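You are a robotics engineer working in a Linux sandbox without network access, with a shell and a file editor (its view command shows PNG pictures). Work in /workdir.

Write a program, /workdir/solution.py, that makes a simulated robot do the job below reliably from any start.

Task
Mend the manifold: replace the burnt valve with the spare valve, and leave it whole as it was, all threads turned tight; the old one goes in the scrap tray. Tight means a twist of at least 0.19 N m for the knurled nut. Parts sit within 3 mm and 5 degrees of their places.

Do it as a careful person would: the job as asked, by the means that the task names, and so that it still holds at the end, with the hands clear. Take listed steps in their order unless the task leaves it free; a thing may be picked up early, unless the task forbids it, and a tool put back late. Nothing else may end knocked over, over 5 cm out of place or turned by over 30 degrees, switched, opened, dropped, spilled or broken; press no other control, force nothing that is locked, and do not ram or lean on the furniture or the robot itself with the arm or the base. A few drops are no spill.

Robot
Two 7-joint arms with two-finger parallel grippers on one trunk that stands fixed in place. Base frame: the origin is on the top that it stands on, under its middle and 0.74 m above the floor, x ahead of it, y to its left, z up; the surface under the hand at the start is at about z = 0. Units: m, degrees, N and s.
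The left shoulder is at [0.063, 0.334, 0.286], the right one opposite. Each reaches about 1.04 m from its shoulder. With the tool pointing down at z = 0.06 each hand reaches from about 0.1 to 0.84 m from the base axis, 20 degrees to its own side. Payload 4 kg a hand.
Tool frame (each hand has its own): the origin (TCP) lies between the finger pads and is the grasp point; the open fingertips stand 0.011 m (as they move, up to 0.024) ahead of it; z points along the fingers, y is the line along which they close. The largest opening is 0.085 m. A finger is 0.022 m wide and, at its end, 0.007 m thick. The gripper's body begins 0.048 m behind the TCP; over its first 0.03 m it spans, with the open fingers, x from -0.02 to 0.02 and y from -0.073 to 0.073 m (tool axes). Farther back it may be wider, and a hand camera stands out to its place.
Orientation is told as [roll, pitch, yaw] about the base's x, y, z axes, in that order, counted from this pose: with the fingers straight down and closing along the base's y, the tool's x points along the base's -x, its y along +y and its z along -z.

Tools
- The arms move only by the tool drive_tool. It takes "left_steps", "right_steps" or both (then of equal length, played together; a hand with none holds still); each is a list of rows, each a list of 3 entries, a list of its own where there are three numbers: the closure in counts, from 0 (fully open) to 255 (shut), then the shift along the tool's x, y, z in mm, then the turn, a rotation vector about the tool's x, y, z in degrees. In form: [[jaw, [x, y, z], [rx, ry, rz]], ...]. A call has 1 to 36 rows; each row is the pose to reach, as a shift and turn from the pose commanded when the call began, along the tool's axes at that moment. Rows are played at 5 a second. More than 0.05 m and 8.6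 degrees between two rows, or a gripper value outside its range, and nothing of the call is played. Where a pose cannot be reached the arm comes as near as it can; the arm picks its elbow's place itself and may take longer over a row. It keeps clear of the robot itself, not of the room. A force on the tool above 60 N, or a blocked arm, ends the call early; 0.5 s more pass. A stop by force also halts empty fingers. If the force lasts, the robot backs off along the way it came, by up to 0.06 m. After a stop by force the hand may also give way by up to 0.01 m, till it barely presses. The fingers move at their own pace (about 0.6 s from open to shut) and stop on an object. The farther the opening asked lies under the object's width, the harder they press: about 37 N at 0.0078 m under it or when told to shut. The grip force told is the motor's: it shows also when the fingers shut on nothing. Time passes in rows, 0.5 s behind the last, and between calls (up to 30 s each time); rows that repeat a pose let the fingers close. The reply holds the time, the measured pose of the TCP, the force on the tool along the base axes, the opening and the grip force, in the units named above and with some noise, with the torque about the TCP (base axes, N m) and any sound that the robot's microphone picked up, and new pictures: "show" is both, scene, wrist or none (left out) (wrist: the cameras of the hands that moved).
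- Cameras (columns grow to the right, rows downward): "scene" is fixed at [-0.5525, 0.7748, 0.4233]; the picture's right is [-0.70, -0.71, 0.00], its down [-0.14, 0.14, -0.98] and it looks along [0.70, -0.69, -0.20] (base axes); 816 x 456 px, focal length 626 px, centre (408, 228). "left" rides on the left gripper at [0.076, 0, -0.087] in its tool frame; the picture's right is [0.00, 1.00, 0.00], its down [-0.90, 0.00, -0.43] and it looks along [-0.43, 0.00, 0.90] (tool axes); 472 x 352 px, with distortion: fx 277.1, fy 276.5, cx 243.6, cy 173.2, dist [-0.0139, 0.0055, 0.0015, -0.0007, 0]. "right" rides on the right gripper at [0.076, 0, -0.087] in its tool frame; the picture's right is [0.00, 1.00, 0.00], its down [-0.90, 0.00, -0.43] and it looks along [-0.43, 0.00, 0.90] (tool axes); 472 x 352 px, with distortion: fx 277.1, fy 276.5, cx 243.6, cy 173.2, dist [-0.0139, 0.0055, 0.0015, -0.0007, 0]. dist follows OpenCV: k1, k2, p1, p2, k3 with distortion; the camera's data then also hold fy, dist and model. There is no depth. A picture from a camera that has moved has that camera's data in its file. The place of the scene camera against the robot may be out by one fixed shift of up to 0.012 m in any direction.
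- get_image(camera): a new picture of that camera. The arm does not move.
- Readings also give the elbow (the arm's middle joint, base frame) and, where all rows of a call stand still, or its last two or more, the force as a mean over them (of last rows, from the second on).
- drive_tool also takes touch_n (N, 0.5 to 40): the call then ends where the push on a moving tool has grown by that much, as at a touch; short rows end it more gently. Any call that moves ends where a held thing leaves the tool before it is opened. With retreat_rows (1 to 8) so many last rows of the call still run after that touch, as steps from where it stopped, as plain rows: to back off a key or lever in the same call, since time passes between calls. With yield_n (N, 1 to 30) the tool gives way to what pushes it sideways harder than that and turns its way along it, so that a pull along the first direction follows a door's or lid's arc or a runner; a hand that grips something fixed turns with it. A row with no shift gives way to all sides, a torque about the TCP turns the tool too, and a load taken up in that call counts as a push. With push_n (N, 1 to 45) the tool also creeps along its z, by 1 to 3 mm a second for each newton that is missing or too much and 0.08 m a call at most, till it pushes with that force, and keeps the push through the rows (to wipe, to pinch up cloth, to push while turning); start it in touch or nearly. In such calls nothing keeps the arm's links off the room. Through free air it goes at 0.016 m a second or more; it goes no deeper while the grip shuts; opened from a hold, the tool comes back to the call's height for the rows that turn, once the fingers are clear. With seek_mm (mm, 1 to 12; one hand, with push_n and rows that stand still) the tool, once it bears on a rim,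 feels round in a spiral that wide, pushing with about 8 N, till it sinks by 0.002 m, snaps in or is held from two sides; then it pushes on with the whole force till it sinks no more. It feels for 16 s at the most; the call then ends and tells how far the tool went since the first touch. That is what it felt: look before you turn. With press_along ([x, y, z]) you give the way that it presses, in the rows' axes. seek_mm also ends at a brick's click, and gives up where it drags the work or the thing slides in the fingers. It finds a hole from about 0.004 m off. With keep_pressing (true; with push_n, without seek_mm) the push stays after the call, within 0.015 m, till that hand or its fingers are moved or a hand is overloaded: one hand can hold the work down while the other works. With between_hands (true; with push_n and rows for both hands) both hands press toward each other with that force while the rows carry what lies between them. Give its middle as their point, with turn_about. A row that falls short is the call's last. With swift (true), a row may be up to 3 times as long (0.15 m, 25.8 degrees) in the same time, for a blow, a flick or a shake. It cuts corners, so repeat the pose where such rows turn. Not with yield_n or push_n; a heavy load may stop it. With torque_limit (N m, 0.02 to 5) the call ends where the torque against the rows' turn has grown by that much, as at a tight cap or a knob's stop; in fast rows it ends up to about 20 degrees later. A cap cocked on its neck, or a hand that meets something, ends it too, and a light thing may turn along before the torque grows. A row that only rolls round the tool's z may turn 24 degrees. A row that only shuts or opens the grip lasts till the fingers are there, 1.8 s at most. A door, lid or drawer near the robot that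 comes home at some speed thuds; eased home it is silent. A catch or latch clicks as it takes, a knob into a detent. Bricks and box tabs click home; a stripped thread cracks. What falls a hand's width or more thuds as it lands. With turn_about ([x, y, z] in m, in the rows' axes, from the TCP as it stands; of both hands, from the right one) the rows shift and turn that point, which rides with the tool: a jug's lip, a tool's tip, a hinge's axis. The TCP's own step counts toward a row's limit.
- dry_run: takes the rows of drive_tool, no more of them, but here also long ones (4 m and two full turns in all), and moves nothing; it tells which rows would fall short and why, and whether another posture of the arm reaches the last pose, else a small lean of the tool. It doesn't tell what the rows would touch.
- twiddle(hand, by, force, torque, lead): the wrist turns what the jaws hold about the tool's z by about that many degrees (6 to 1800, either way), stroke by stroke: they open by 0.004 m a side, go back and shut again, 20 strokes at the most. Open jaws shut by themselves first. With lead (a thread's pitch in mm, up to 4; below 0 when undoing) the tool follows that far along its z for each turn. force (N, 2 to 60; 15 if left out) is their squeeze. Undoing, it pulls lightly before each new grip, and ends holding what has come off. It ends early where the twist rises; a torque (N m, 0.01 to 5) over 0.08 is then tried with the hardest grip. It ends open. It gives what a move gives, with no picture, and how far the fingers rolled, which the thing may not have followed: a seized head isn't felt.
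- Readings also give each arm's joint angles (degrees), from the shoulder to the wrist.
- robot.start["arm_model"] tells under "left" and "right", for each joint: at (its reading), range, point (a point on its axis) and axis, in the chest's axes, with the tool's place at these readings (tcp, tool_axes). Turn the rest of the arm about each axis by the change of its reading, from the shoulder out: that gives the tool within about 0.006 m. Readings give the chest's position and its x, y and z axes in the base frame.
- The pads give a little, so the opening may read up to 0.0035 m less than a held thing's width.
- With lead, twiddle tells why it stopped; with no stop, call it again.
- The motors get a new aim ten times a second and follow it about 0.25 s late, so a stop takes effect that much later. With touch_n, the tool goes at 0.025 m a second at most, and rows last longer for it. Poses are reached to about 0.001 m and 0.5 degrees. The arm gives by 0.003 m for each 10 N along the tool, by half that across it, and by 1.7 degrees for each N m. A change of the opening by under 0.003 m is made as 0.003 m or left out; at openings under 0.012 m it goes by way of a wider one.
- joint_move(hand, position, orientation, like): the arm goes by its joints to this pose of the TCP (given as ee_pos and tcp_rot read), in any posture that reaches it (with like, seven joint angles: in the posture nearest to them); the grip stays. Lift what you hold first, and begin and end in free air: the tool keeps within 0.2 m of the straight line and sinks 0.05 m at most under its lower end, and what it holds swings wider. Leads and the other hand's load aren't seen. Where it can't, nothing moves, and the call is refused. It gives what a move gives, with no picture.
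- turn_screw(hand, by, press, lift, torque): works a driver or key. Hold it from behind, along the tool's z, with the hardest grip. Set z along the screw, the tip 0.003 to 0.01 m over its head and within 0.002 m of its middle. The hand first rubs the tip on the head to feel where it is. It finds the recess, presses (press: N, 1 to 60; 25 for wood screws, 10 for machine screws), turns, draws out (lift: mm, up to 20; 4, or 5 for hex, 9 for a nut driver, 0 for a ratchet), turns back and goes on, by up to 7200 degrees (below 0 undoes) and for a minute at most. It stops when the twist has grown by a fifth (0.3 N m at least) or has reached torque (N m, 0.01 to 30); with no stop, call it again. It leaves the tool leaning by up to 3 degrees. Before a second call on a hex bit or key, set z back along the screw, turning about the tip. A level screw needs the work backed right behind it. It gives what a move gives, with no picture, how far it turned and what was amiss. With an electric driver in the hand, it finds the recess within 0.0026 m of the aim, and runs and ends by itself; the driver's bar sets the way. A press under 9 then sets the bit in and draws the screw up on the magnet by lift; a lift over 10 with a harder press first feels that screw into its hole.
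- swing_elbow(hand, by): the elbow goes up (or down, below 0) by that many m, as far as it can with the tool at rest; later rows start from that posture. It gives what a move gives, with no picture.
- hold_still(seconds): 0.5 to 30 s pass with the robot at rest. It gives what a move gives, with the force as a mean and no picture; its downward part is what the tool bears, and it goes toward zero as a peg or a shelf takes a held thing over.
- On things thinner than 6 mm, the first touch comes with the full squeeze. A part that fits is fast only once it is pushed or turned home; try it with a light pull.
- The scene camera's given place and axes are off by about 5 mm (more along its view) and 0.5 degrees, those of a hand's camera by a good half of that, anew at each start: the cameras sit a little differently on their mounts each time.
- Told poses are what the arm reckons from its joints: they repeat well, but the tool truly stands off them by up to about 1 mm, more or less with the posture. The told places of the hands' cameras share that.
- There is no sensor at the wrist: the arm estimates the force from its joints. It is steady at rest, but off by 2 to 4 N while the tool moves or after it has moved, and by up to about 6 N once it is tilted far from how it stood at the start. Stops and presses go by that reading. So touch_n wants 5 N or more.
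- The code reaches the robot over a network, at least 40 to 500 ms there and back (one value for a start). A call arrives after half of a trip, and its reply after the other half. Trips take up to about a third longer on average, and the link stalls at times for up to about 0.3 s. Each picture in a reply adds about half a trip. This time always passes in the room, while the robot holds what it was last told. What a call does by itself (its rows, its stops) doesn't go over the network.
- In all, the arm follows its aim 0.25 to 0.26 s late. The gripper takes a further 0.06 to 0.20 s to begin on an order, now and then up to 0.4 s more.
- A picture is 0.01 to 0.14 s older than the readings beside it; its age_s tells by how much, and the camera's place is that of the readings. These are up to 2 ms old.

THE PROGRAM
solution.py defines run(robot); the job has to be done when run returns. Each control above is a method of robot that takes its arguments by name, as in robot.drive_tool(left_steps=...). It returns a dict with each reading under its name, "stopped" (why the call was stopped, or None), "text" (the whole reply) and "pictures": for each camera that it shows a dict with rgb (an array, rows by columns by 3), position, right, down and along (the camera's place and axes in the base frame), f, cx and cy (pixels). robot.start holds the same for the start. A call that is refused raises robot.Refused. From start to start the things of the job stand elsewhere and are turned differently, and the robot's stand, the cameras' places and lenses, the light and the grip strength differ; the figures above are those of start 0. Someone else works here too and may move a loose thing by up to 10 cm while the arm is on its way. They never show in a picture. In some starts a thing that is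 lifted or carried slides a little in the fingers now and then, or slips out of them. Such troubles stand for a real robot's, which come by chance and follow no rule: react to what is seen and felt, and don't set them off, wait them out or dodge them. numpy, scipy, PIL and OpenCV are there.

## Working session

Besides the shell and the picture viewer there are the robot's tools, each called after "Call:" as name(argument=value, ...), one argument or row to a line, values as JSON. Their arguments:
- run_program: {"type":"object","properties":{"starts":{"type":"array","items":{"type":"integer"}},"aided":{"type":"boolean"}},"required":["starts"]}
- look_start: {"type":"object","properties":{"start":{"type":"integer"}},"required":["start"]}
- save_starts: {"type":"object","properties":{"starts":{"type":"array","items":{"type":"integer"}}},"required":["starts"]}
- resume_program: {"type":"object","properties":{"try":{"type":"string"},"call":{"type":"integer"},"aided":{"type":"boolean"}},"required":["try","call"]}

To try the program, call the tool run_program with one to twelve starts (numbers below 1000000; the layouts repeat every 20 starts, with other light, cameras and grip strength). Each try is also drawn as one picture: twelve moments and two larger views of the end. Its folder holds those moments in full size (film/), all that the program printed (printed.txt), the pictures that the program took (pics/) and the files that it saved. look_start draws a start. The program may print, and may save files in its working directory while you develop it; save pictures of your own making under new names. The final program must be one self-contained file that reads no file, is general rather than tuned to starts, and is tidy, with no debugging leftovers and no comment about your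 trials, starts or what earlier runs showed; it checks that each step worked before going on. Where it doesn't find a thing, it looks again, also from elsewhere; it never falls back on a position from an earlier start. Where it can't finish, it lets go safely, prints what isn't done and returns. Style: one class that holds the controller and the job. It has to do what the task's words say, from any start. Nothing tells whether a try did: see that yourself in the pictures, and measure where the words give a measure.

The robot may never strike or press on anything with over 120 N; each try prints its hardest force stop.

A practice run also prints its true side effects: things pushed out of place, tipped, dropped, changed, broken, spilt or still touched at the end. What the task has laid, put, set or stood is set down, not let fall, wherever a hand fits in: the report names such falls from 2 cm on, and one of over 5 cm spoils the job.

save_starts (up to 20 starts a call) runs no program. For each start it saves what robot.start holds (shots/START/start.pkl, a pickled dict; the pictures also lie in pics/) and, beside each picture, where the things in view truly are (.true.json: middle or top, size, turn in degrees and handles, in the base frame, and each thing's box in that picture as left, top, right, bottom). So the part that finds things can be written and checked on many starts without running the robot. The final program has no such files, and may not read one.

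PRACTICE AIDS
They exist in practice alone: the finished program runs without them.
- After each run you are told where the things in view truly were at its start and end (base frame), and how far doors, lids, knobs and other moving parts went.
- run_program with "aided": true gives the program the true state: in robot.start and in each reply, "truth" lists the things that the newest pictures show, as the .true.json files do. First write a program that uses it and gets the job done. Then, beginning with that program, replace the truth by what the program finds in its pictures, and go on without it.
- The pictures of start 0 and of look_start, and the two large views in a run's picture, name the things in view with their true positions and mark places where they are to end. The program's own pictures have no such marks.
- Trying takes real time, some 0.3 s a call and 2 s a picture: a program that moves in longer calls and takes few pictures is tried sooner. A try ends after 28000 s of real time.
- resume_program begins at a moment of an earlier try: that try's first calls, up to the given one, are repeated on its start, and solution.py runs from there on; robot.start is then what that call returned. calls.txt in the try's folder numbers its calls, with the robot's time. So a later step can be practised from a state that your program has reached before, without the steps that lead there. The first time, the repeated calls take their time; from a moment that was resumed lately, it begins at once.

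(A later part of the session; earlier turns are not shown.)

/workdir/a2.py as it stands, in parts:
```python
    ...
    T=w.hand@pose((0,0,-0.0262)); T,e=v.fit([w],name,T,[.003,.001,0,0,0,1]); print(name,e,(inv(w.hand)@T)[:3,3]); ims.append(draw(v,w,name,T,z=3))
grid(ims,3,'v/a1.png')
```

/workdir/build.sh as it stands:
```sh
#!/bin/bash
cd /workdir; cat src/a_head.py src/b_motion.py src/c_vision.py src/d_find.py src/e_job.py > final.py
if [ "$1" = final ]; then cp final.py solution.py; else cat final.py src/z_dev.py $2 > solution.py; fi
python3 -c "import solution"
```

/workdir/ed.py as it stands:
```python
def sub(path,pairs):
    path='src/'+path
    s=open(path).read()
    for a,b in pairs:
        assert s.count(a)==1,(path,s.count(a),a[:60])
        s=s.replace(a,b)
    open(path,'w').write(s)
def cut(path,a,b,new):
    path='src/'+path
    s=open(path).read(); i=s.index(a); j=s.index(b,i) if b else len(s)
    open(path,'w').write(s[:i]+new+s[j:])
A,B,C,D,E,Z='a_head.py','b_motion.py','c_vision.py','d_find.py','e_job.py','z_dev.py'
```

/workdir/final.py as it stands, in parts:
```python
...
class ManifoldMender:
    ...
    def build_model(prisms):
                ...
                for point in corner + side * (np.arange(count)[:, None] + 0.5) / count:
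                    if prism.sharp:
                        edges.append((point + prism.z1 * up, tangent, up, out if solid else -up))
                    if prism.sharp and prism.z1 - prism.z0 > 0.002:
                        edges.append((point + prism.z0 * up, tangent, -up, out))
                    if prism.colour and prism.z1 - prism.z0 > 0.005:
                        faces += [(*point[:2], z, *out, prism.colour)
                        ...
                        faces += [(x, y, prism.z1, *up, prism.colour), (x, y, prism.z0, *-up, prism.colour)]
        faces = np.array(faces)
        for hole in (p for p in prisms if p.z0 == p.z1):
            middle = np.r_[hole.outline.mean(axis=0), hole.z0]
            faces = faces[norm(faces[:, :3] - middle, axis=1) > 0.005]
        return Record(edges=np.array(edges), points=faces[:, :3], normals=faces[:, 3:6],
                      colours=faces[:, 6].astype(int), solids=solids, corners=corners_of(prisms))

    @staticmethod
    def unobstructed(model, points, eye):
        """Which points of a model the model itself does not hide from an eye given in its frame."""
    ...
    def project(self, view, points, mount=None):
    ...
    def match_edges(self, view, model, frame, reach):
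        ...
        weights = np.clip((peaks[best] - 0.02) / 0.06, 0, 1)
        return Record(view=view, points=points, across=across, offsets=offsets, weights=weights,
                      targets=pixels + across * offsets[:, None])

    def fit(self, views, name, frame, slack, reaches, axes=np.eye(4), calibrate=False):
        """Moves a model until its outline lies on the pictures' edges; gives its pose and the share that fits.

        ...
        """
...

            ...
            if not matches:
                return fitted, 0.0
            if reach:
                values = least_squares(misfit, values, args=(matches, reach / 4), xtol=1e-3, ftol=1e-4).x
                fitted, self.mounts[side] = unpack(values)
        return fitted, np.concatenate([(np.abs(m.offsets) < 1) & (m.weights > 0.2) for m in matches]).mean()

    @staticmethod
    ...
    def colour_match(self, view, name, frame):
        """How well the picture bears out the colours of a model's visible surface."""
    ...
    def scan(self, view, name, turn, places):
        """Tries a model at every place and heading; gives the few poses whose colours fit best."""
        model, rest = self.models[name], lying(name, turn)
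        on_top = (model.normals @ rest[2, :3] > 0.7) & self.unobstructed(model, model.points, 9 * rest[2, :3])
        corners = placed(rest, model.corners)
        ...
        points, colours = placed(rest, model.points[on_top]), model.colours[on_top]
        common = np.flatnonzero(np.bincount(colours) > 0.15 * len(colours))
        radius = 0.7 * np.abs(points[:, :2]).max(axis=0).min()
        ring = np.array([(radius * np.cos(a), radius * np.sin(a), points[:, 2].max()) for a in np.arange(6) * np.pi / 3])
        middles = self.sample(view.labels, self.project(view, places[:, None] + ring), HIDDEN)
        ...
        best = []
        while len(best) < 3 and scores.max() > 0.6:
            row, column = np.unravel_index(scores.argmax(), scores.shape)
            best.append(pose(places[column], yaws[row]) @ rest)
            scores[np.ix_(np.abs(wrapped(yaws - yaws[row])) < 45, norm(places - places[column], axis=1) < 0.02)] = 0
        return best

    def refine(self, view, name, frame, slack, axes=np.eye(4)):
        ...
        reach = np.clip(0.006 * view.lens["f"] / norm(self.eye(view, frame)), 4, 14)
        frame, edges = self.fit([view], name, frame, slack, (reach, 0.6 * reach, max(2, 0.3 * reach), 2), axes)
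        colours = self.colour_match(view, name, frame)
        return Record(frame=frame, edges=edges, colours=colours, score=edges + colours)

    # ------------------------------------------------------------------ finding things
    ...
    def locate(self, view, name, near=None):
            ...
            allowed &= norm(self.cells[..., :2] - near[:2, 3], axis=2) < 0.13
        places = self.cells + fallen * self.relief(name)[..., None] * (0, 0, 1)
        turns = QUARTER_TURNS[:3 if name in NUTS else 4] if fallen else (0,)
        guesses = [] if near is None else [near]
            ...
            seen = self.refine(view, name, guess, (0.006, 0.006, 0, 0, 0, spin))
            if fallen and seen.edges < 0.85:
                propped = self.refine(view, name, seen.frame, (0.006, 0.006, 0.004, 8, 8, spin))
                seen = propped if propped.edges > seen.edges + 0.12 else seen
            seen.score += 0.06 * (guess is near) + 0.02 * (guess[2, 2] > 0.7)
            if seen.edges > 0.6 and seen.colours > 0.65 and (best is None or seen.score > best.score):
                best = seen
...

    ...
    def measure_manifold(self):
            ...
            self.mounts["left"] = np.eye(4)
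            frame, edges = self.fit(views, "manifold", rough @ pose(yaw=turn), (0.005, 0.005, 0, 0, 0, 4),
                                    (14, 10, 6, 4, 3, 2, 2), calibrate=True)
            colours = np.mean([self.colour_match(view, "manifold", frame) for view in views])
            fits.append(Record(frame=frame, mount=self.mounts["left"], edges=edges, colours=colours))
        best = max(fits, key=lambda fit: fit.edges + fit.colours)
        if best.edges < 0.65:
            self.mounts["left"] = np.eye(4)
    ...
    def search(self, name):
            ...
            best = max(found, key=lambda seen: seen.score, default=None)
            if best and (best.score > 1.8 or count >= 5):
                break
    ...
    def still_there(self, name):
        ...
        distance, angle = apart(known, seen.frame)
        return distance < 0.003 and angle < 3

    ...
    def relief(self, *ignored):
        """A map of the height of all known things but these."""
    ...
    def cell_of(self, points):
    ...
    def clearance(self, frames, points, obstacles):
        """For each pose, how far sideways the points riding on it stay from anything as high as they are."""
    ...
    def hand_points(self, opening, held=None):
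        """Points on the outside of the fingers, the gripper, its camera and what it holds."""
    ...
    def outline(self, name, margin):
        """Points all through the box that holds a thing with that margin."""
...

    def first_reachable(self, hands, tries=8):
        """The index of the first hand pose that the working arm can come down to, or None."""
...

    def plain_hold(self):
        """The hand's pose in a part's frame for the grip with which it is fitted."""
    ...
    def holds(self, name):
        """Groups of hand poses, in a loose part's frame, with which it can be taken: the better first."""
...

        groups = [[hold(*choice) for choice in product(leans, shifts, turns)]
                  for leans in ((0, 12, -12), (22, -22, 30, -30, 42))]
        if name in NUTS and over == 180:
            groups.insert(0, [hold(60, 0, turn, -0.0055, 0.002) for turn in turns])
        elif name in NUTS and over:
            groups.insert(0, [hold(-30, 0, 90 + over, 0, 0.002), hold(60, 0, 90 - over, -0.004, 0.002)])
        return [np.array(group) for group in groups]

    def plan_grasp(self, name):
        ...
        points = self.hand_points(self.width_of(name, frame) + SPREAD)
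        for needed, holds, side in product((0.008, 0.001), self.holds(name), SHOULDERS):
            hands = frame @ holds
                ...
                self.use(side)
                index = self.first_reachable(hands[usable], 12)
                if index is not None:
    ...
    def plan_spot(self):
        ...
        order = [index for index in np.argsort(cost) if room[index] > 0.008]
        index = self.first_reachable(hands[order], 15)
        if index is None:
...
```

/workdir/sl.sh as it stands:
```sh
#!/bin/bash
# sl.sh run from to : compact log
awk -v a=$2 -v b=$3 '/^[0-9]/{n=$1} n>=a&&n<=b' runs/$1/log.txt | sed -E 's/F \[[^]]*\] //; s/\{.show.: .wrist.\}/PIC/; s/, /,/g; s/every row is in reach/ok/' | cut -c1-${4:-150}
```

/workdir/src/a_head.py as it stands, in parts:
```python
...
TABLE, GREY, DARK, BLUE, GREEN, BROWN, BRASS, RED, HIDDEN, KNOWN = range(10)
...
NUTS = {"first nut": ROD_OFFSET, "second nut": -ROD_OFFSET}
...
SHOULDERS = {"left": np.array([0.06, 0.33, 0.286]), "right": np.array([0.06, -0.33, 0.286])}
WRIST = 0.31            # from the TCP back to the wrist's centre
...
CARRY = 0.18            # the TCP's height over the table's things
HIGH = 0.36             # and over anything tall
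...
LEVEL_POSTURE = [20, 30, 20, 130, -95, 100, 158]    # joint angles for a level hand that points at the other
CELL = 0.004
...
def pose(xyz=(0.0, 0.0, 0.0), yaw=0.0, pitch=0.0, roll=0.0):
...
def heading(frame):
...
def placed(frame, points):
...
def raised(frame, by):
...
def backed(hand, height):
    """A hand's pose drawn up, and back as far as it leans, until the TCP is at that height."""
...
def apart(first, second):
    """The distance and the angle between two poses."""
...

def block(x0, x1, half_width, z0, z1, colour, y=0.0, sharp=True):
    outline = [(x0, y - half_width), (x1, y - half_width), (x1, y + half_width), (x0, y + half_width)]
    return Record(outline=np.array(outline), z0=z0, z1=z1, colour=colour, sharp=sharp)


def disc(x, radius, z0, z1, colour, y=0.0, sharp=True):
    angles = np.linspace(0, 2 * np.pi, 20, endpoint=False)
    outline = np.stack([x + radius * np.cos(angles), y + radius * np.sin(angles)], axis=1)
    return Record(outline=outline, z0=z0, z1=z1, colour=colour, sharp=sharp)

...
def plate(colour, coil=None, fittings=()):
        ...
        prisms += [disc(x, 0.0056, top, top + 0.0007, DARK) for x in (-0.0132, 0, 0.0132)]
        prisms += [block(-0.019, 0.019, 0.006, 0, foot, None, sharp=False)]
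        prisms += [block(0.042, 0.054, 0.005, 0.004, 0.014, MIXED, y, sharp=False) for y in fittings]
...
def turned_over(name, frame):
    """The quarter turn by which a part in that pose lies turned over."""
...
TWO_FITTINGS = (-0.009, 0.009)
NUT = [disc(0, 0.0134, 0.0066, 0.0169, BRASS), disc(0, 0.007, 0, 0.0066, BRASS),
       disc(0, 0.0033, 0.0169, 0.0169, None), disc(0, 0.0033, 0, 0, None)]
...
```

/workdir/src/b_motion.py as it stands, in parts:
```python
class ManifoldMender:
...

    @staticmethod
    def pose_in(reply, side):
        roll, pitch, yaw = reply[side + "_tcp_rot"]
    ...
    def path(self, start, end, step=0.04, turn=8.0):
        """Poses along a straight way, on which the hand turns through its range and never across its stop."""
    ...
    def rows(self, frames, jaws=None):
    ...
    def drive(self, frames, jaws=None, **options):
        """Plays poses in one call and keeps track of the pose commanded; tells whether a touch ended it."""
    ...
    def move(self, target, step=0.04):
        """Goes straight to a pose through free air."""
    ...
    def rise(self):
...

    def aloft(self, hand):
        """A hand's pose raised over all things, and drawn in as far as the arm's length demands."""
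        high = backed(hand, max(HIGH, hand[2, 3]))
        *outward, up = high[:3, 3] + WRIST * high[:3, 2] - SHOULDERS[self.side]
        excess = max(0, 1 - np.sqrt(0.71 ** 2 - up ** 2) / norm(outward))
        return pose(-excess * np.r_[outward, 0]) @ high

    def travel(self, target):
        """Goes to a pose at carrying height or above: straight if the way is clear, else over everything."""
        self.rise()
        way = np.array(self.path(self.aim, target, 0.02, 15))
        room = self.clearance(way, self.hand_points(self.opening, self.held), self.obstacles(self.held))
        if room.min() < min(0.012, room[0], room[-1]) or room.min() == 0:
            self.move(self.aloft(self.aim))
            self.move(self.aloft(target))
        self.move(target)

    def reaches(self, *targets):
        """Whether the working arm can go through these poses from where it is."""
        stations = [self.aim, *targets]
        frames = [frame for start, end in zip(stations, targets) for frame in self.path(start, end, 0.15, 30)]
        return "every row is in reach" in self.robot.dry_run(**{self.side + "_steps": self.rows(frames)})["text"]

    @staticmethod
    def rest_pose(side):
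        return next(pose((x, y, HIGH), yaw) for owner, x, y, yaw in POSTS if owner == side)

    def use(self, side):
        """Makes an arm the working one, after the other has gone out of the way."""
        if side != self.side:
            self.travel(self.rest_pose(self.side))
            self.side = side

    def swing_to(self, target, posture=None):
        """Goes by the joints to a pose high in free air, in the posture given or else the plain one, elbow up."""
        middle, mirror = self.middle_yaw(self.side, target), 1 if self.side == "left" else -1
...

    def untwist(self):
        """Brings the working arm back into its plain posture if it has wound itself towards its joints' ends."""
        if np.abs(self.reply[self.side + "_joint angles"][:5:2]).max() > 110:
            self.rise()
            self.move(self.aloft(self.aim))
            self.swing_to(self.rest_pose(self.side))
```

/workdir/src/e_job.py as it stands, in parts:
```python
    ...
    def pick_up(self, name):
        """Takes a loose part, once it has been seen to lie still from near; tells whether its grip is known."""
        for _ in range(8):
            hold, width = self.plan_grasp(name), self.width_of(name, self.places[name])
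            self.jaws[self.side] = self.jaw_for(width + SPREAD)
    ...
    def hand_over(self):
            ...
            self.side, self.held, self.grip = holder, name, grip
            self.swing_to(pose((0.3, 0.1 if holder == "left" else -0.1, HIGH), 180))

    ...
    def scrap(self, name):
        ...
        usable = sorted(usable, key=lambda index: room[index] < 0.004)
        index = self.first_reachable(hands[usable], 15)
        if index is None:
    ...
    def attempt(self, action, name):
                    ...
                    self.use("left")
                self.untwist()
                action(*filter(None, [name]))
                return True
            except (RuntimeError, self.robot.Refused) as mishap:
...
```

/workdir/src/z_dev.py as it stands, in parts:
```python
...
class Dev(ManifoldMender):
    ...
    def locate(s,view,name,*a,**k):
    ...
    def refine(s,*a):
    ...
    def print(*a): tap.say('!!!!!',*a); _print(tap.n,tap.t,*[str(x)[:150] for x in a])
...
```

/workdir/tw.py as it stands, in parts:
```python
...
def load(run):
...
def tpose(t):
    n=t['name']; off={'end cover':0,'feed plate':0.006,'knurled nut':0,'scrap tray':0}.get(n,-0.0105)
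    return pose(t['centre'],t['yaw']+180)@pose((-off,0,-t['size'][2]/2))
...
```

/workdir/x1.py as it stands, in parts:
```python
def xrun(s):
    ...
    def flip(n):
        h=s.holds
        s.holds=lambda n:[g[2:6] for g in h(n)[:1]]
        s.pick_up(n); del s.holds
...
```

```bash
cd /workdir && cat > ev.sh <<'EOF'
#!/bin/bash
# events only, with call numbers
awk -v a=$2 -v b=$3 '/^[0-9]/{n=$1;next} n>=a&&n<=b{print n,$0}' runs/$1/log.txt | sed -E 's/ +/ /g; s/, /,/g; s/ dyaw 0.0//; s/ (valve|plate|nut|cover)//' | cut -c1-${4:-130}
EOF
chmod +x ev.sh; ./ev.sh 012_start3 175 376 | head -75
```

```text
175 !!!!! the first slipped out of the fingers
177 LOC first [330.0,-321.9,0.0] y-0.0 t0.0 e0.95 c0.75 ERR [0.0,0.1,-0.5] ttilt 180
178 LOC first [329.5,-316.8,16.9] y-0.0 t180.0 e0.88 c0.92 ERR [-0.5,5.2,-0.6] ttilt 180
183 LOC first none
186 LOC first none
189 LOC first none
193 LOC first [334.4,-319.3,0.0] y-0.0 t0.0 e0.75 c1.00 ERR [4.4,2.7,-0.5] ttilt 180
193 ===== right first
196 GRASP first right [6.9,-12.1,-5.9] y119.7 t120.0
199 LOC first [329.4,-329.7,0.0] y-0.0 t0.0 e0.72 c0.83 ERR [-0.6,-7.7,-0.5] ttilt 180
211 GRASP first left [-0.0,4.7,28.3] y90.3 t12.0
215 LOC first [330.0,-322.1,0.0] y-0.0 t0.0 e1.00 c1.00 ERR [0.0,-0.1,-0.5] ttilt 180
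216 GRASP first left [0.0,0.0,26.5] y90.3 t0.0
218 LOC first [330.2,-322.3,-7.6] y0.0 t7.7 e0.95 c1.00 ERR [0.2,0.9,-8.1] ttilt 180
219 GRASP first left [0.0,0.0,26.5] y90.3 t0.0
221 LOC first [330.1,-323.0,-7.6] y0.0 t7.7 e0.90 c1.00 ERR [0.1,0.1,-8.1] ttilt 180
223 LOC first [330.3,-323.0,18.8] y-0.0 t175.9 e0.75 c1.00 ERR [0.2,-0.4,1.3] ttilt 180
225 GRASP first left [7.1,12.1,-5.9] y-120.3 t120.0
227 LOC first [329.5,-321.8,18.8] y-0.0 t175.9 e0.78 c0.97 ERR [-0.6,0.8,1.3] ttilt 180
229 LOC first [329.5,-320.8,18.5] y0.0 t176.4 e0.82 c1.00 ERR [-0.1,0.8,1.0] ttilt 180
231 GRASP first left [12.1,6.9,-5.9] y-150.3 t120.0
233 LOC first [329.1,-321.4,18.5] y0.0 t176.4 e0.83 c0.96 ERR [-0.5,0.2,1.0] ttilt 180
235 LOC first [330.7,-322.0,-5.2] y-0.0 t4.0 e0.65 c1.00 ERR [0.1,0.2,-5.7] ttilt 180
239 GRASP first left [0.0,0.0,26.5] y120.3 t0.0
241 LOC first [331.1,-321.4,-5.2] y-0.0 t4.0 e1.00 c1.00 ERR [0.6,0.8,-5.7] ttilt 180
243 LOC first [331.6,-323.9,-3.7] y-0.2 t10.7 e0.80 c1.00 ERR [0.8,-0.5,-4.4] ttilt 180
245 GRASP first left [0.0,0.0,26.5] y90.5 t0.0
247 LOC first [331.8,-321.1,-7.2] y-0.0 t3.5 e0.95 c1.00 ERR [1.3,0.9,-7.7] ttilt 180
247 !!!!! Setback: the first does not lie still.
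249 LOC first [330.4,-321.9,0.0] y-0.0 t0.0 e1.00 c1.00 ERR [0.4,0.1,-0.5] ttilt 180
252 !!!!! Setback: the hand did not get where it was sent.
254 LOC first [330.3,-321.9,0.0] y-0.0 t0.0 e1.00 c1.00 ERR [0.3,0.1,-0.5] ttilt 180
259 GRASP first left [0.0,0.0,26.5] y90.3 t0.0
263 LOC first [330.2,-321.7,0.0] y-0.0 t0.0 e0.82 c1.00 ERR [0.2,0.3,-0.5] ttilt 180
265 LOC first [330.4,-321.6,16.9] y-0.0 t180.0 e0.67 c1.00 ERR [0.4,0.4,-0.6] ttilt 180
267 GRASP first left [12.1,6.9,-5.9] y-150.3 t120.0
269 LOC first [330.4,-322.5,16.9] y-0.0 t180.0 e0.82 c1.00 ERR [0.4,-0.5,-0.6] ttilt 180
271 LOC first [330.3,-322.0,16.9] y-0.0 t180.0 e0.72 c0.90 ERR [0.3,0.0,-0.6] ttilt 180
276 GRIP first [-2.6,-1.1,-15.5] y-0.1 t120.0 n27 e0.63 c1.00 ERR [0.5,0.9,-0.6] ttilt 180
277 SPOT first [296.1,-57.8,13.4] y90.3 t90.0
280 GRIP first [-2.6,-1.1,-15.5] y-0.1 t120.0 n27 e0.60 c1.00 ERR [1.5,0.4,1.1] ttilt 90
285 LOC first [294.5,-57.5,13.4] y91.0 t90.0 e0.78 c1.00 ERR [0.3,1.0,0.4] ttilt 90
287 GRASP first left [-13.6,-0.0,23.0] y180.0 t60.0
290 !!!!! Setback: the hand did not get where it was sent.
292 LOC first [295.9,-50.2,-0.0] y-0.8 t20.2 e0.86 c0.97 ERR [1.2,2.6,-5.0] ttilt 90
293 GRASP first left [0.0,0.0,26.5] y121.1 t0.0
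295 LOC first [295.2,-59.3,13.4] y90.7 t90.0 e0.90 c0.94 ERR [1.1,-0.8,0.4] ttilt 90
296 GRASP first left [-13.6,-0.0,23.0] y180.0 t60.0
300 LOC first [294.4,-58.8,13.4] y89.2 t90.0 e1.00 c0.97 ERR [0.6,-0.3,0.4] ttilt 90
302 LOC first [294.8,-59.3,13.4] y92.7 t90.0 e0.97 c1.00 ERR [0.4,-0.9,0.4] ttilt 90
304 GRASP first left [-13.6,-0.0,23.0] y180.0 t60.0
306 LOC first [294.7,-59.1,13.4] y89.8 t90.0 e1.00 c1.00 ERR [0.7,-0.6,0.4] ttilt 90
308 LOC first [294.7,-59.3,13.4] y92.0 t90.0 e0.97 c1.00 ERR [0.4,-0.8,0.4] ttilt 90
313 GRIP first [13.6,-0.3,-24.2] y0.2 t59.4 n1 e0.88 c1.00 ERR [-0.1,-0.7,0.6] ttilt 90
319 SPOT first [308.0,-214.0,0.0] y-179.7 t0.0
323 !!!!! Setback: the hand did not get where it was sent.
331 SPOT first [272.0,-286.0,0.0] y150.3 t0.0
334 GRIP first [12.9,-0.1,-24.0] y0.1 t56.8 n27 e0.69 c1.00 ERR [0.0,-0.0,0.8] ttilt 1
340 LOC first [272.1,-285.3,0.0] y-0.0 t0.0 e1.00 c1.00 ERR [0.1,-0.3,-0.5] ttilt 0
343 LOC first [272.6,-285.6,0.0] y-0.0 t0.0 e1.00 c1.00 ERR [0.6,-0.6,-0.5] ttilt 0
344 GRASP first left [0.0,0.0,26.5] y90.3 t0.0
346 LOC first [272.2,-284.7,0.0] y-0.0 t0.0 e0.95 c1.00 ERR [0.2,0.3,-0.5] ttilt 0
348 LOC first [272.1,-284.8,0.0] y-0.0 t0.0 e1.00 c1.00 ERR [0.1,0.2,-0.5] ttilt 0
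353 GRIP first [-0.0,0.3,-25.8] y0.0 t2.9 n27 e0.78 c0.00 ERR [0.3,0.8,0.3] ttilt 0
354 SPOT first [188.0,-190.0,0.0] y90.3 t0.0
357 GRIP first [-0.1,0.0,-25.9] y0.0 t2.9 n27 e0.78 c0.00 ERR [0.2,0.5,0.3] ttilt 3
362 LOC first [188.1,-189.8,0.0] y-0.0 t0.0 e1.00 c1.00 ERR [0.1,0.2,-0.5] ttilt 0
364 GRASP first left [0.0,0.0,26.5] y90.3 t0.0
366 LOC first [188.1,-189.6,0.0] y-0.0 t0.0 e1.00 c1.00 ERR [0.1,0.4,-0.5] ttilt 0
368 LOC first [188.3,-189.8,0.0] y-0.0 t0.0 e1.00 c1.00 ERR [0.3,0.2,-0.5] ttilt 0
373 GRIP first [-0.0,-0.1,-24.7] y-0.0 t3.0 n1 e0.88 c0.00 ERR [0.2,-0.5,1.7] ttilt 0
376 !!!!! the first slipped out of the fingers
```

```bash
cd /workdir && cat > a1.py <<'EOF'
exec(open('tw.py').read())
ims=[]
def crop(v,w,c,r=0.03,size=200):
    p=v.project(w,np.array([c]))[0]; s=r*277/norm(np.array(c)-w.camera[:3,3])
    M=np.array([[size/2/s,0,size/2-p[0]*size/2/s],[0,size/2/s,size/2-p[1]*size/2/s]])
    im=cv2.warpAffine(bright(w),M,(size,size),flags=cv2.INTER_CUBIC); cv2.putText(im,str(w.i),(3,14),0,0.5,(255,255,255)); return im
for run,idx in (('012_start3',(177,178,193,199,215,218,223,227,229,265,271,276,285,292,295,302,313,334,340,346,348)),):
    v,W=load(run)
    for w in W:
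        if w.i in idx:
            t=[t for t in w.truth if t['name']=='knurled nut' and abs(t['centre'][2]-0.12)>0.002][0]
            ims.append(crop(v,w,t['centre']))
grid(ims,7,'v/a1.png')
EOF
python3 a1.py
```

```text
(no output)
```

View /workdir/v/a1.png

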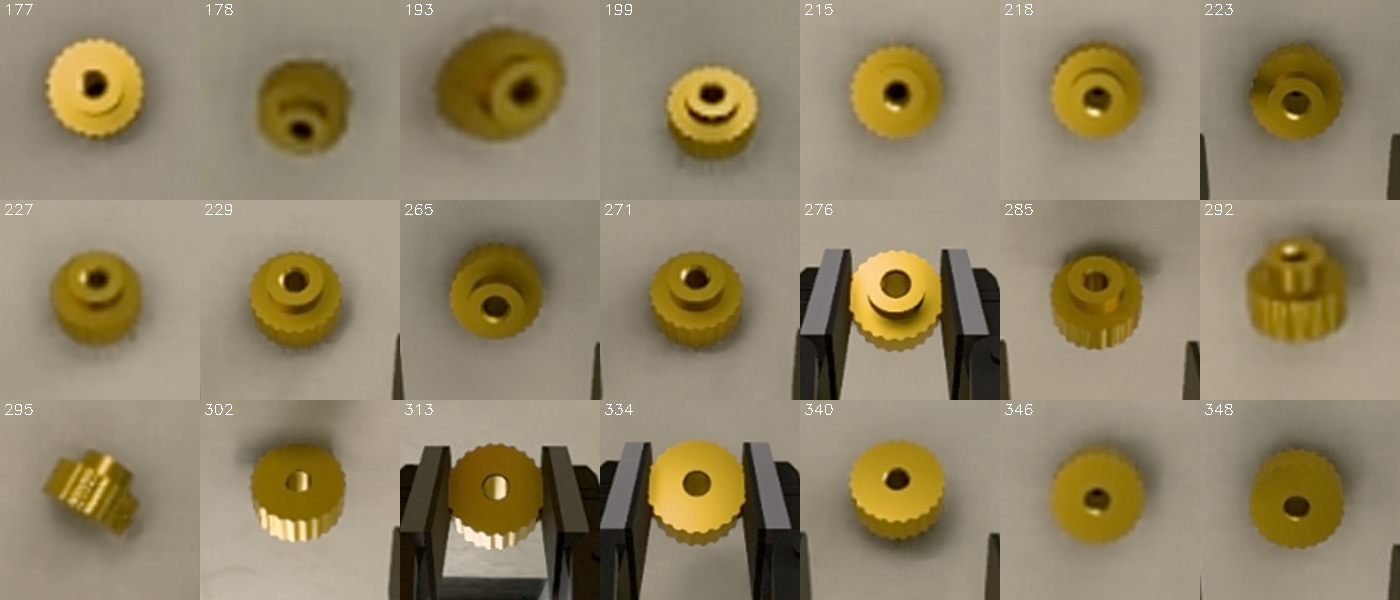

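```bash
cd /workdir && ./sl.sh 012_start3 248 252; ./sl.sh 012_start3 286 290; ./sl.sh 012_start3 317 323 200;  ./sl.sh 012_start3 444 448; echo; ./sl.sh 012_start17 45 49;  ./sl.sh 012_start17 459 463; ./sl.sh 012_start17 621 630
```

```text
248 drive l 1 490.8 [0.3159,-0.2927,0.1794] [-4.8,9.6,90.3] o 0.0704 q [46,61,-65,56,-122,-78,174]   
249 drive l 1 491.6 [0.3159,-0.2927,0.1794] [-4.8,9.6,90.3] o 0.0704 q [46,61,-65,56,-122,-78,174] PIC  
   LOC first nut [330.4,-321.9,0.0] y-0.0 t0.0 e1.00 c1.00 ERR [0.4,0.1,-0.5] dyaw 0.0 ttilt 180
250 drive l 5 494.6 [0.3027,-0.2639,0.3475] [-4.6,9.6,90.8] o 0.0704 q [52,65,-114,40,-83,-115,175]   
251 drive l 1 495.4 [0.3021,-0.2631,0.3511] [-4.7,9.7,90.8] o 0.0704 q [52,64,-114,40,-83,-115,176]   
252 drive l 1 496.2 [0.3014,-0.263,0.3525] [-4.6,9.6,90.8] o 0.0704 q [52,64,-114,39,-83,-115,176]   
!!!!! Setback: the hand did not get where it was sent.
286 drive l 5 560.8 [0.295,-0.1429,0.1802] [0.2,-29.7,90.1] o 0.0381 q [60,62,-35,40,35,113,9]   
287 dry left ok
   GRASP first nut left [-13.6,-0.0,23.0] y180.0 t60.0
288 drive l 5 563.1 [0.271,-0.1219,0.2839] [-0.3,-29.6,90.3] o 0.0431 q [75,51,14,39,3,117,27]   
289 drive l 2 563.8 [0.2701,-0.1206,0.2893] [-0.3,-29.1,90.3] o 0.0431 q [75,50,13,40,3,117,27]   
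290 drive l 2 564.6 [0.2696,-0.1196,0.2943] [-0.8,-28.8,90.6] o 0.0431 q [75,49,13,40,3,117,26]   
!!!!! Setback: the hand did not get where it was sent.
317 dry left left hand would fall short: row 13 (row 13: joint 6 at its end (1 is at the shoulder); short by 0.004 m and 3.0 degrees; another posture of the arm reaches the last pose)
318 dry left left hand would fall short: row 8,9,10,11,12 (row 8: joint 4 at its end (1 is at the shoulder); short by 0.001 m and 6.0 degrees; another posture of the arm reaches the last pose)
319 dry left ok
   SPOT first nut [308.0,-214.0,0.0] y-179.7 t0.0
320 drive l 6 602.6 [0.2883,0.1302,0.3601] [-0.2,-29.9,-88.0] o 0.026 q [33,-12,17,114,-27,70,-100]   
321 drive l 23 607.1 [0.0529,-0.1552,0.3608] [-0.4,43.7,-164.0] o 0.026 q [104,42,-18,53,45,116,-127]   
322 drive l 4 607.9 [0.0531,-0.1551,0.3608] [-0.4,43.7,-164.0] o 0.026 q [104,42,-18,53,45,116,-127]   
323 drive l 4 608.6 [0.0531,-0.1551,0.3608] [-0.4,43.7,-164.0] o 0.026 q [104,42,-18,53,45,116,-127]   
!!!!! Setback: the hand did not get where it was sent.
444 dry left ok
   SPOT first nut [308.0,-214.0,0.0] y-179.7 t0.0
445 drive l 6 769.0 [0.2858,0.1266,0.3597] [-0.3,-30.1,-86.8] o 0.0264 q [-20,-12,-25,114,-36,76,-89]   
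446 drive l 23 773.6 [0.049,-0.1595,0.3606] [0.0,44.9,-164.2] o 0.0264 q [103,43,-21,52,48,118,-128]   
447 drive l 4 774.3 [0.0492,-0.1593,0.3607] [0.0,44.8,-164.1] o 0.0264 q [103,43,-21,52,48,118,-128]   
448 drive l 4 775.1 [0.0492,-0.1593,0.3607] [0.0,44.8,-164.1] o 0.0264 q [103,43,-21,52,48,118,-128]   
!!!!! Setback: the hand did not get where it was sent.

45 drive l 1 85.9 [0.127,-0.1561,0.0251] [0.2,0.0,164.7] o 0.042 q [82,45,0,97,0,38,-66]   
46 drive l 11 88.7 [0.1267,-0.1555,0.1793] [0.1,0.0,164.7] o 0.042 q [82,31,0,89,0,60,-66]   
47 drive l 1 89.5 [0.1267,-0.1555,0.1795] [0.2,0.0,164.7] o 0.042 q [82,31,0,89,0,60,-66] PIC  
   GRIP spare valve [-20.9,-0.4,-25.3] y0.6 t0.1 n1 e1.00 c0.99 ERR [1.1,-0.4,0.7] dyaw 0.3 ttilt 0
48 drive l 5 91.4 [0.1272,-0.1552,0.3593] [0.2,0.0,164.7] o 0.042 q [83,24,2,66,-1,90,-66]   
49 joint_move REFUSED it found no way there; nothing moved
!!!!! Setback: it found no way there; nothing moved.
459 drive r 7 882.1 [0.3854,-0.3602,0.3609] [5.2,63.4,-55.6] o 0.0265 q [116,-80,67,80,15,108,74]   
460 drive r 1 882.9 [0.386,-0.3618,0.3595] [5.2,63.4,-55.6] o 0.0265 q [116,-80,67,80,15,109,74]   
461 drive r 27 888.5 [0.4594,-0.1404,0.3583] [0.1,-21.2,-169.2] o 0.0265 q [175,-45,114,55,28,117,-38]   
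462 drive r 3 889.3 [0.4592,-0.1398,0.3577] [0.3,-21.7,-169.7] o 0.0265 q [176,-45,114,54,28,118,-39]   
463 drive r 3 890.1 [0.4586,-0.1388,0.3564] [-0.3,-21.9,-170.5] o 0.0265 q [175,-45,114,55,27,117,-40]   
!!!!! Setback: the hand did not get where it was sent.
621 drive r 5 1104.3 [0.3422,-0.3998,0.0273] [0.0,-30.2,154.9] o 0.0432 q [126,-62,126,109,39,68,-47] {'touch_n': 12}  
622 drive r 1 1106.0 [0.3425,-0.4002,0.0273] [0.0,-30.2,154.9] o 0.0267 q [126,-62,126,108,39,68,-47]   
623 drive r 12 1109.0 [0.4117,-0.4328,0.1804] [0.0,-30.1,154.9] o 0.0267 q [126,-52,118,87,29,94,-39]   
624 drive r 1 1109.9 [0.4114,-0.433,0.1801] [0.0,-30.2,154.9] o 0.0267 q [126,-52,118,87,29,94,-39] PIC  
   GRIP first nut [12.9,0.4,-24.4] y0.0 t62.4 n27 e0.72 c1.00 ERR [-2.3,0.9,-0.8] dyaw 0.0 ttilt 90
625 dry right right hand would fall short: row 4,5,6,7,8 (row 4: joint 1 at its end (1 is at the shoulder); short by 0.052 m and 11.0 degrees; another
626 dry right right hand would fall short: row 4,5,6,7,8 (row 4: joint 1 at its end (1 is at the shoulder); short by 0.035 m and 8.0 degrees; another 
627 dry right ok
   SPOT first nut [236.0,-118.0,0.0] y-30.1 t0.0
628 drive r 6 1115.3 [0.477,-0.4638,0.3228] [-0.1,-29.9,154.8] o 0.0265 q [152,-42,165,51,5,118,-10]   
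629 drive r 2 1116.2 [0.4766,-0.4637,0.3233] [-0.1,-30.0,154.8] o 0.0265 q [152,-42,167,51,4,118,-9]   
630 drive r 2 1117.0 [0.4766,-0.464,0.324] [-0.1,-30.0,154.8] o 0.0265 q [152,-42,167,51,4,118,-9]   
!!!!! Setback: the hand did not get where it was sent.
```

```bash
cd /workdir && python3 - <<'EOF'
exec(open('ed.py').read())
sub(A,[("def block(x0, x1, half_width, z0, z1, colour, y=0.0, sharp=True):\n","def block(x0, x1, half_width, z0, z1, colour, y=0.0, contrast=1.0):\n    \"\"\"An upright prism; contrast is how surely its edges show in a picture.\"\"\"\n"),
("    return Record(outline=np.array(outline), z0=z0, z1=z1, colour=colour, sharp=sharp)","    return Record(outline=np.array(outline), z0=z0, z1=z1, colour=colour, contrast=contrast)"),
("def disc(x, radius, z0, z1, colour, y=0.0, sharp=True):","def disc(x, radius, z0, z1, colour, contrast=1.0):"),
("y + radius * np.sin(angles)","radius * np.sin(angles)"),
("    return Record(outline=outline, z0=z0, z1=z1, colour=colour, sharp=sharp)","    return Record(outline=outline, z0=z0, z1=z1, colour=colour, contrast=contrast)"),
("disc(0, 0.007, 0, 0.0066, BRASS)","disc(0, 0.007, 0, 0.0066, BRASS, contrast=0.3)")])
s=open('src/'+A).read().replace('sharp=False','contrast=0'); open('src/'+A,'w').write(s)
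sub(C,[("""                    if prism.sharp:
                        edges.append((point + prism.z1 * up, tangent, up, out if solid else -up))
                    if prism.sharp and prism.z1 - prism.z0 > 0.002:
                        edges.append((point + prism.z0 * up, tangent, -up, out))
""","""                    edges.append((*point[:2], prism.z1, *tangent, *up, *(out if solid else -up), prism.contrast))
                    if prism.z1 - prism.z0 > 0.002:
                        edges.append((*point[:2], prism.z0, *tangent, *-up, *out, prism.contrast))
"""),("        faces = np.array(faces)\n","        edges, faces = np.array([edge for edge in edges if edge[12]]), np.array(faces)\n"),
("return Record(edges=np.array(edges), points=faces[:, :3], normals=faces[:, 3:6],\n                      colours","return Record(edges=edges[:, :12].reshape(-1, 4, 3), contrasts=edges[:, 12],\n                      points=faces[:, :3], normals=faces[:, 3:6], colours"),
(".astype(int), solids=solids,",".astype(int),\n                      solids=solids,"),
("""        return Record(view=view, points=points, across=across, offsets=offsets, weights=weights,
                      targets=pixels + across * offsets[:, None])""","""        found = (np.abs(offsets) < max(1, 0.0006 * view.lens["f"] / norm(eye))) & (weights > 0.2)
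        return Record(view=view, points=points, across=across, targets=pixels + across * offsets[:, None],
                      weights=weights, hits=found.sum(), misses=model.contrasts[outline] @ ~found)"""),
("gives its pose and the share that fits.","gives its pose and how well it fits."),
("                return fitted, 0.0\n","                return Record(frame=fitted, edges=0.0, colours=0.0, score=0.0)\n"),
("        return fitted, np.concatenate([(np.abs(m.offsets) < 1) & (m.weights > 0.2) for m in matches]).mean()\n",
"""        hits, misses = np.mean([(m.hits, m.misses) for m in matches], axis=0)
        colours = np.mean([self.colour_match(view, name, fitted) for view in views])
        return Record(frame=fitted, edges=hits / (hits + misses), colours=colours,
                      score=colours + 1.5 * (hits - misses) / len(model.edges))
"""),
("""        \"\"\"Fits a pose that is within about 6 mm; gives it with how well edges and colours bear it out.\"\"\"""","""        \"\"\"Fits a pose that is within about 6 mm to one picture.\"\"\""""),
("""        frame, edges = self.fit([view], name, frame, slack, (reach, 0.6 * reach, max(2, 0.3 * reach), 2), axes)
        colours = self.colour_match(view, name, frame)
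        return Record(frame=frame, edges=edges, colours=colours, score=edges + colours)
""","""        return self.fit([view], name, frame, slack, (reach, 0.6 * reach, max(2, 0.3 * reach), 2), axes)
""")])
sub(D,[("""            frame, edges = self.fit(views, "manifold", rough @ pose(yaw=turn), (0.005, 0.005, 0, 0, 0, 4),
                                    (14, 10, 6, 4, 3, 2, 2), calibrate=True)
            colours = np.mean([self.colour_match(view, "manifold", frame) for view in views])
            fits.append(Record(frame=frame, mount=self.mounts["left"], edges=edges, colours=colours))
        best = max(fits, key=lambda fit: fit.edges + fit.colours)
""","""            fit = self.fit(views, "manifold", rough @ pose(yaw=turn), (0.005, 0.005, 0, 0, 0, 4),
                           (14, 10, 6, 4, 3, 2, 2), calibrate=True)
            fits.append(Record(**vars(fit), mount=self.mounts["left"]))
        best = max(fits, key=lambda fit: fit.edges + fit.colours)
"""),
("""        places = self.cells + fallen * self.relief(name)[..., None] * (0, 0, 1)
""","""        relief = self.relief(name) * fallen
        places = self.cells + relief[..., None] * (0, 0, 1)
"""),
("""            if fallen and seen.edges < 0.85:
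                propped = self.refine(view, name, seen.frame, (0.006, 0.006, 0.004, 8, 8, spin))
                seen = propped if propped.edges > seen.edges + 0.12 else seen
            seen.score += 0.06 * (guess is near) + 0.02 * (guess[2, 2] > 0.7)
""","""            if seen.edges < 0.85 and np.ptp(relief[tuple(self.cell_of(placed(guess, self.outline(name, 0.004))).T)]):
                propped = self.refine(view, name, seen.frame, (0.006, 0.006, 0.004, 8, 8, spin))
                lowest = placed(propped.frame, self.models[name].corners)[:, 2].min()
                seen = propped if propped.edges > seen.edges + 0.12 and lowest > -0.003 else seen
            seen.score += 0.05 * (guess is near)
"""),
("if best and (best.score > 1.8 or count >= 5):","if best and (min(best.edges, best.colours) > 0.85 or count >= 5):"),
("return distance < 0.003 and angle < 3","return distance < 0.004 and angle < 6")])
cut(D,'    def first_reachable(','    def plain_hold','''    def first_reachable(self, hands, later=None):
        """The index of the first hand pose that the working arm can come down to (and then to the later one)."""
        self.rise()
        for _ in range(2):
            obstacles, refused = self.obstacles(self.held), []
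            for index, hand in enumerate(hands):
                if len(refused) == 15:
                    break
                if any(distance < 0.04 and angle < 4 for distance, angle in (apart(hand, other) for other in refused)):
                    continue
                way = [*self.route(backed(hand, CARRY), obstacles), raised(hand, -0.003), backed(hand, CARRY)]
                if self.reaches(*way, *([] if later is None else [backed(later[index], CARRY), later[index]])):
                    return index
                refused.append(hand)
            if not self.untwist():
                break
        return None

''')
sub(D,[("""        groups = [[hold(*choice) for choice in product(leans, shifts, turns)]
                  for leans in ((0, 12, -12), (22, -22, 30, -30, 42))]
        if name in NUTS and over == 180:
            groups.insert(0, [hold(60, 0, turn, -0.0055, 0.002) for turn in turns])
        elif name in NUTS and over:
            groups.insert(0, [hold(-30, 0, 90 + over, 0, 0.002), hold(60, 0, 90 - over, -0.004, 0.002)])
        return [np.array(group) for group in groups]
""","""        groups = [(side, [hold(*choice) for choice in product(leans, shifts, turns)])
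                  for leans, side in product(((0, 12, -12), (22, -22, 30, -30, 42)), SHOULDERS)]
        if name in NUTS and over == 180:
            groups.insert(0, ("left", [hold(60, 0, turn, -0.0055, 0.002) for turn in turns]))
        elif name in NUTS and over:
            groups.insert(0, ("left", [hold(-30, 0, 90 + over, 0, 0.002), hold(60, 0, 90 - over, -0.004, 0.002)]))
        return [(side, np.array(holds)) for side, holds in groups]
"""),
("""        \"\"\"Groups of hand poses, in a loose part's frame, with which it can be taken: the better first.\"\"\"""",
"""        \"\"\"The ways to take a loose part, the better first: each an arm and poses of its hand in the part's frame.

        A nut that is not upright is best taken with a lean from which the hand can turn it by a quarter.
        \"\"\""""),
("for needed, holds, side in product((0.008, 0.001), self.holds(name), SHOULDERS):","for needed, (side, holds) in product((0.008, 0.001), self.holds(name)):"),
("self.first_reachable(hands[usable], 12)","self.first_reachable(hands[usable])"),
("self.first_reachable(hands[order], 15)","self.first_reachable(hands[order], later[order] if self.side == \"left\" else None)")])
sub(E,[("self.first_reachable(hands[usable], 15)","self.first_reachable(hands[usable])"),
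("""        self.move(self.aloft(self.aim))
        self.swing_to(pose((0.36, 0, HIGH), 90 if giver == "left" else 270, 88), LEVEL_POSTURE)
""","""        ready = {"left": pose((0.33, 0.1, HIGH), 90), "right": pose((0.33, -0.1, HIGH), 270)}
        self.travel(ready[giver])
        self.swing_to(pose((0.36, 0, HIGH), heading(ready[giver]), 88), LEVEL_POSTURE)
"""),("""self.swing_to(pose((0.3, 0.1 if holder == "left" else -0.1, HIGH), 180))""","self.swing_to(ready[holder])"),
("""        for _ in range(8):
            hold, width =""","""        self.untwist()
        for _ in range(8):
            hold, width =""")])
cut(B,'    def aloft(','    @staticmethod\n    def rest_pose','''    def aloft(self, hand):
        """The hand set upright over all things, and drawn in as far as the arm's length demands."""
        high = pose((*hand[:2, 3], max(HIGH, hand[2, 3])), heading(hand))
        *outward, up = high[:3, 3] + (0, 0, WRIST) - SHOULDERS[self.side]
        stretch = np.clip(norm(outward), 0.25, np.sqrt(0.7 ** 2 - up ** 2))
        return pose(np.r_[outward, 0] * (stretch / norm(outward) - 1)) @ high

    def frames_along(self, stations, step, turn):
        return [frame for start, end in zip([self.aim, *stations], stations) for frame in self.path(start, end, step, turn)]

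    def route(self, target, obstacles):
        """Stations on a clear way to a pose at carrying height: straight, with the hand upright, or over everything."""
        points = self.hand_points(self.opening, self.held)
        upright = [pose(frame[:3, 3], heading(frame)) for frame in (self.aim, target)]
        for stations in ([target], [*upright, target]):
            room = self.clearance(np.array(self.frames_along(stations, 0.02, 15)), points, obstacles)
            if room.min() >= max(CELL, min(0.012, room[0], room[-1])):
                return stations
        return [self.aloft(self.aim), self.aloft(target), target]

    def travel(self, target):
        self.rise()
        for station in self.route(target, self.obstacles(self.held)):
            self.move(station)

    def reaches(self, *stations):
        """Whether the working arm can go through these poses from where it is."""
        frames = self.frames_along(stations, 0.15, 30)
        frames = frames[::-1][::1 + len(frames) // 37][::-1]
        try:
            return "every row is in reach" in self.robot.dry_run(**{self.side + "_steps": self.rows(frames)})["text"]
        except self.robot.Refused:
            return False

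''')
cut(B,'    def untwist(',None,'''    def untwist(self):
        """Brings the arm back into its plain posture if it has wound itself up; tells whether it had."""
        joints = self.reply[self.side + "_joint angles"]
        twisted = np.abs(joints[:5:2]).max() > 110 or joints[5] < 0
        if twisted:
            self.rise()
            self.drive(self.path(self.aim, self.aloft(self.aim)))
            self.swing_to(self.aloft(self.aim))
        return twisted
''')
EOF
sed -i 's/s.holds=lambda n:\[g\[2:6\] for g in h(n)\[:1\]\]/s.holds=lambda n:[(a,g[2:6]) for a,g in h(n)[:1]]/' x1.py; ./build.sh dev x1.py
cat > a3.py <<'EOF'
# offline replay of LOC events: which rest is chosen
exec(open('tw.py').read())
import re
def setup(run):
    v,W=load(run)
    k=[k for k,w in enumerate(W) if any(t.startswith('MANIFOLD') for t in w.tags)][0]
    c=[t for t in W[k].truth if t['name']=='end cover'][0]['centre']
    f=v.fit(W[k-5:k+1],'manifold',pose((c[0],c[1],0),90),[.005,.005,0,0,0,4],(14,10,6,4,3,2,2),calibrate=True)
    v.ground=cv2.imread(f'runs/{run}/ground.png',0)>0; v.places={'manifold':f.frame}
    return v,W[k+1:]
if __name__=='__main__':
  for run in sys.argv[1:]:
    v,W=setup(run); v.fallen={'first nut'}; res=[]
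    for w in W:
        if not any(t.startswith('LOC first nut [') for t in w.tags) or w.side!='left': continue
        t=[t for t in w.truth if t['name']=='knurled nut' and abs(t['centre'][2]-0.12)>0.002]
        if not t: continue
        t=t[0]; v.reply=w.reply; t0=time.time(); o=v.locate(w,'first nut')
        got=None if o is None else abs(turned_over('first nut',o.frame))
        res.append((got==round(t['tilt']/90)*90,None if o is None else o.edges))
        if not res[-1][0]: print(w.i,t['tilt'],got,o and round(o.edges,2),'dist %.2f'%norm(w.camera[:3,3]-t['centre']),'angle %.0f'%np.degrees(np.arctan2(norm((w.camera[:3,3]-t['centre'])[:2]),(w.camera[:3,3]-t['centre'])[2])))
    print(run,len(res),sum(r[0] for r in res),np.percentile([r[1] for r in res if r[0]],[0,10,50]),time.time()-t0)
EOF
python3 a3.py 012_start3 012_start17
```

```text
193 180 0 0.75 dist 0.51 angle 31
285 90 None None dist 0.18 angle 57
292 90 180 0.7 dist 0.37 angle 29
302 90 None None dist 0.17 angle 58
308 90 None None dist 0.17 angle 58
403 90 None None dist 0.16 angle 27
427 90 None None dist 0.17 angle 59
433 90 None None dist 0.17 angle 59
012_start3 51 43 [0.64       0.79140323 0.93690249] 0.36294102668762207
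503 90 None None dist 0.17 angle 58
012_start17 57 56 [0.68607069 0.74341869 0.87044891] 0.34774136543273926
```

```bash
cd /workdir && cat > a1.py <<'EOF'
__name__='x'; exec(open('a3.py').read())
v,W=setup('012_start3'); v.fallen={'first nut'}; ims=[]
for w in W:
    if w.i in (403,285,302,292):
        t=[t for t in w.truth if t['name']=='knurled nut' and abs(t['centre'][2]-0.12)>0.002][0]; v.reply=w.reply
        p=v.project(w,np.array([t['centre']]))[0].astype(int); sl=np.s_[max(p[1]-40,0):p[1]+40,max(p[0]-40,0):p[0]+40]
        ims+=[cv2.resize(a[sl],None,fx=3,fy=3,interpolation=0) for a in (bright(w),PAL[w.labels])]
        pl=v.cells[norm(v.cells[...,:2]-t['centre'][:2],axis=2)<0.03]
        for turn in (0,180,90):
            g=v.scan(w,'first nut',turn,pl); r=[v.refine(w,'first nut',f,(.006,.006,0,0,0,8*(turn==90))) for f in g]
            print(w.i,turn,[(round(o.edges,2),round(o.colours,2),round(o.score,2)) for o in r])
grid(ims,4,'v/a1.png')
EOF
python3 a1.py | sed 's/np.float64//g'
```

```text
285 0 [((0.48), (0.95), (0.92)), ((0.27), (0.19), (-0.05))]
285 180 [((0.52), (1.0), (1.02)), ((0.45), (0.97), (0.91)), ((0.43), (0.5), (0.42))]
285 90 [((0.25), (0.58), (0.33)), ((0.48), (0.96), (0.94)), ((0.43), (0.88), (0.8))]
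292 0 [((0.55), (0.88), (0.92))]
292 180 [((0.7), (0.93), (1.19))]
292 90 [((0.64), (1.0), (1.17)), ((0.68), (0.94), (1.17)), ((0.58), (0.95), (1.05))]
302 0 [((0.34), (0.97), (0.79)), ((0.53), (0.94), (0.97))]
302 180 [((0.26), (0.54), (0.26)), ((0.55), (0.95), (1.01))]
302 90 [((0.3), (0.67), (0.47)), ((0.44), (0.89), (0.81)), ((0.37), (0.83), (0.69))]
403 0 [((0.5), (0.94), (0.94))]
403 180 [((0.59), (1.0), (1.11))]
403 90 [((0.45), (0.98), (0.92)), ((0.34), (0.98), (0.8)), ((0.5), (0.97), (0.97))]
```

```bash
cd /workdir && python3 - <<'EOF'
exec(open('ed.py').read())
cut(C,'        on_top = (model.normals','        common =','''        corners, points = placed(rest, model.corners), placed(rest, model.points)
        on_top = (model.normals @ rest[2, :3] > 0.7) & self.unobstructed(model, model.points, 9 * rest[2, :3])
        shown = on_top & (points[:, 2] > corners[:, 2].max() - 0.04) | (name in NUTS)
        points, colours = points[shown], model.colours[shown]
''')
sub(C,[("points[:, 2].max()) for a","points[:, 2].mean()) for a"),
("        while len(best) < 3 and","        count, window = (18, 15) if name in NUTS and len(yaws) > 1 else (3, 45)\n        while len(best) < count and"),
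("yaws[row])) < 45,","yaws[row])) < window,")])
EOF
./build.sh dev x1.py; python3 a3.py 012_start3 012_start17
```

```text
388 90 None None dist 0.51 angle 32
012_start3 51 50 [0.71721311 0.82765435 0.93690249] 1.1207737922668457
323 180 90 0.76 dist 0.17 angle 42
327 180 0 0.82 dist 0.27 angle 13
334 180 0 0.82 dist 0.27 angle 18
012_start17 57 54 [0.68686869 0.79918033 0.87649402] 0.9820270538330078
```

```bash
cd /workdir && ./build.sh
```

```text
(no output)
```

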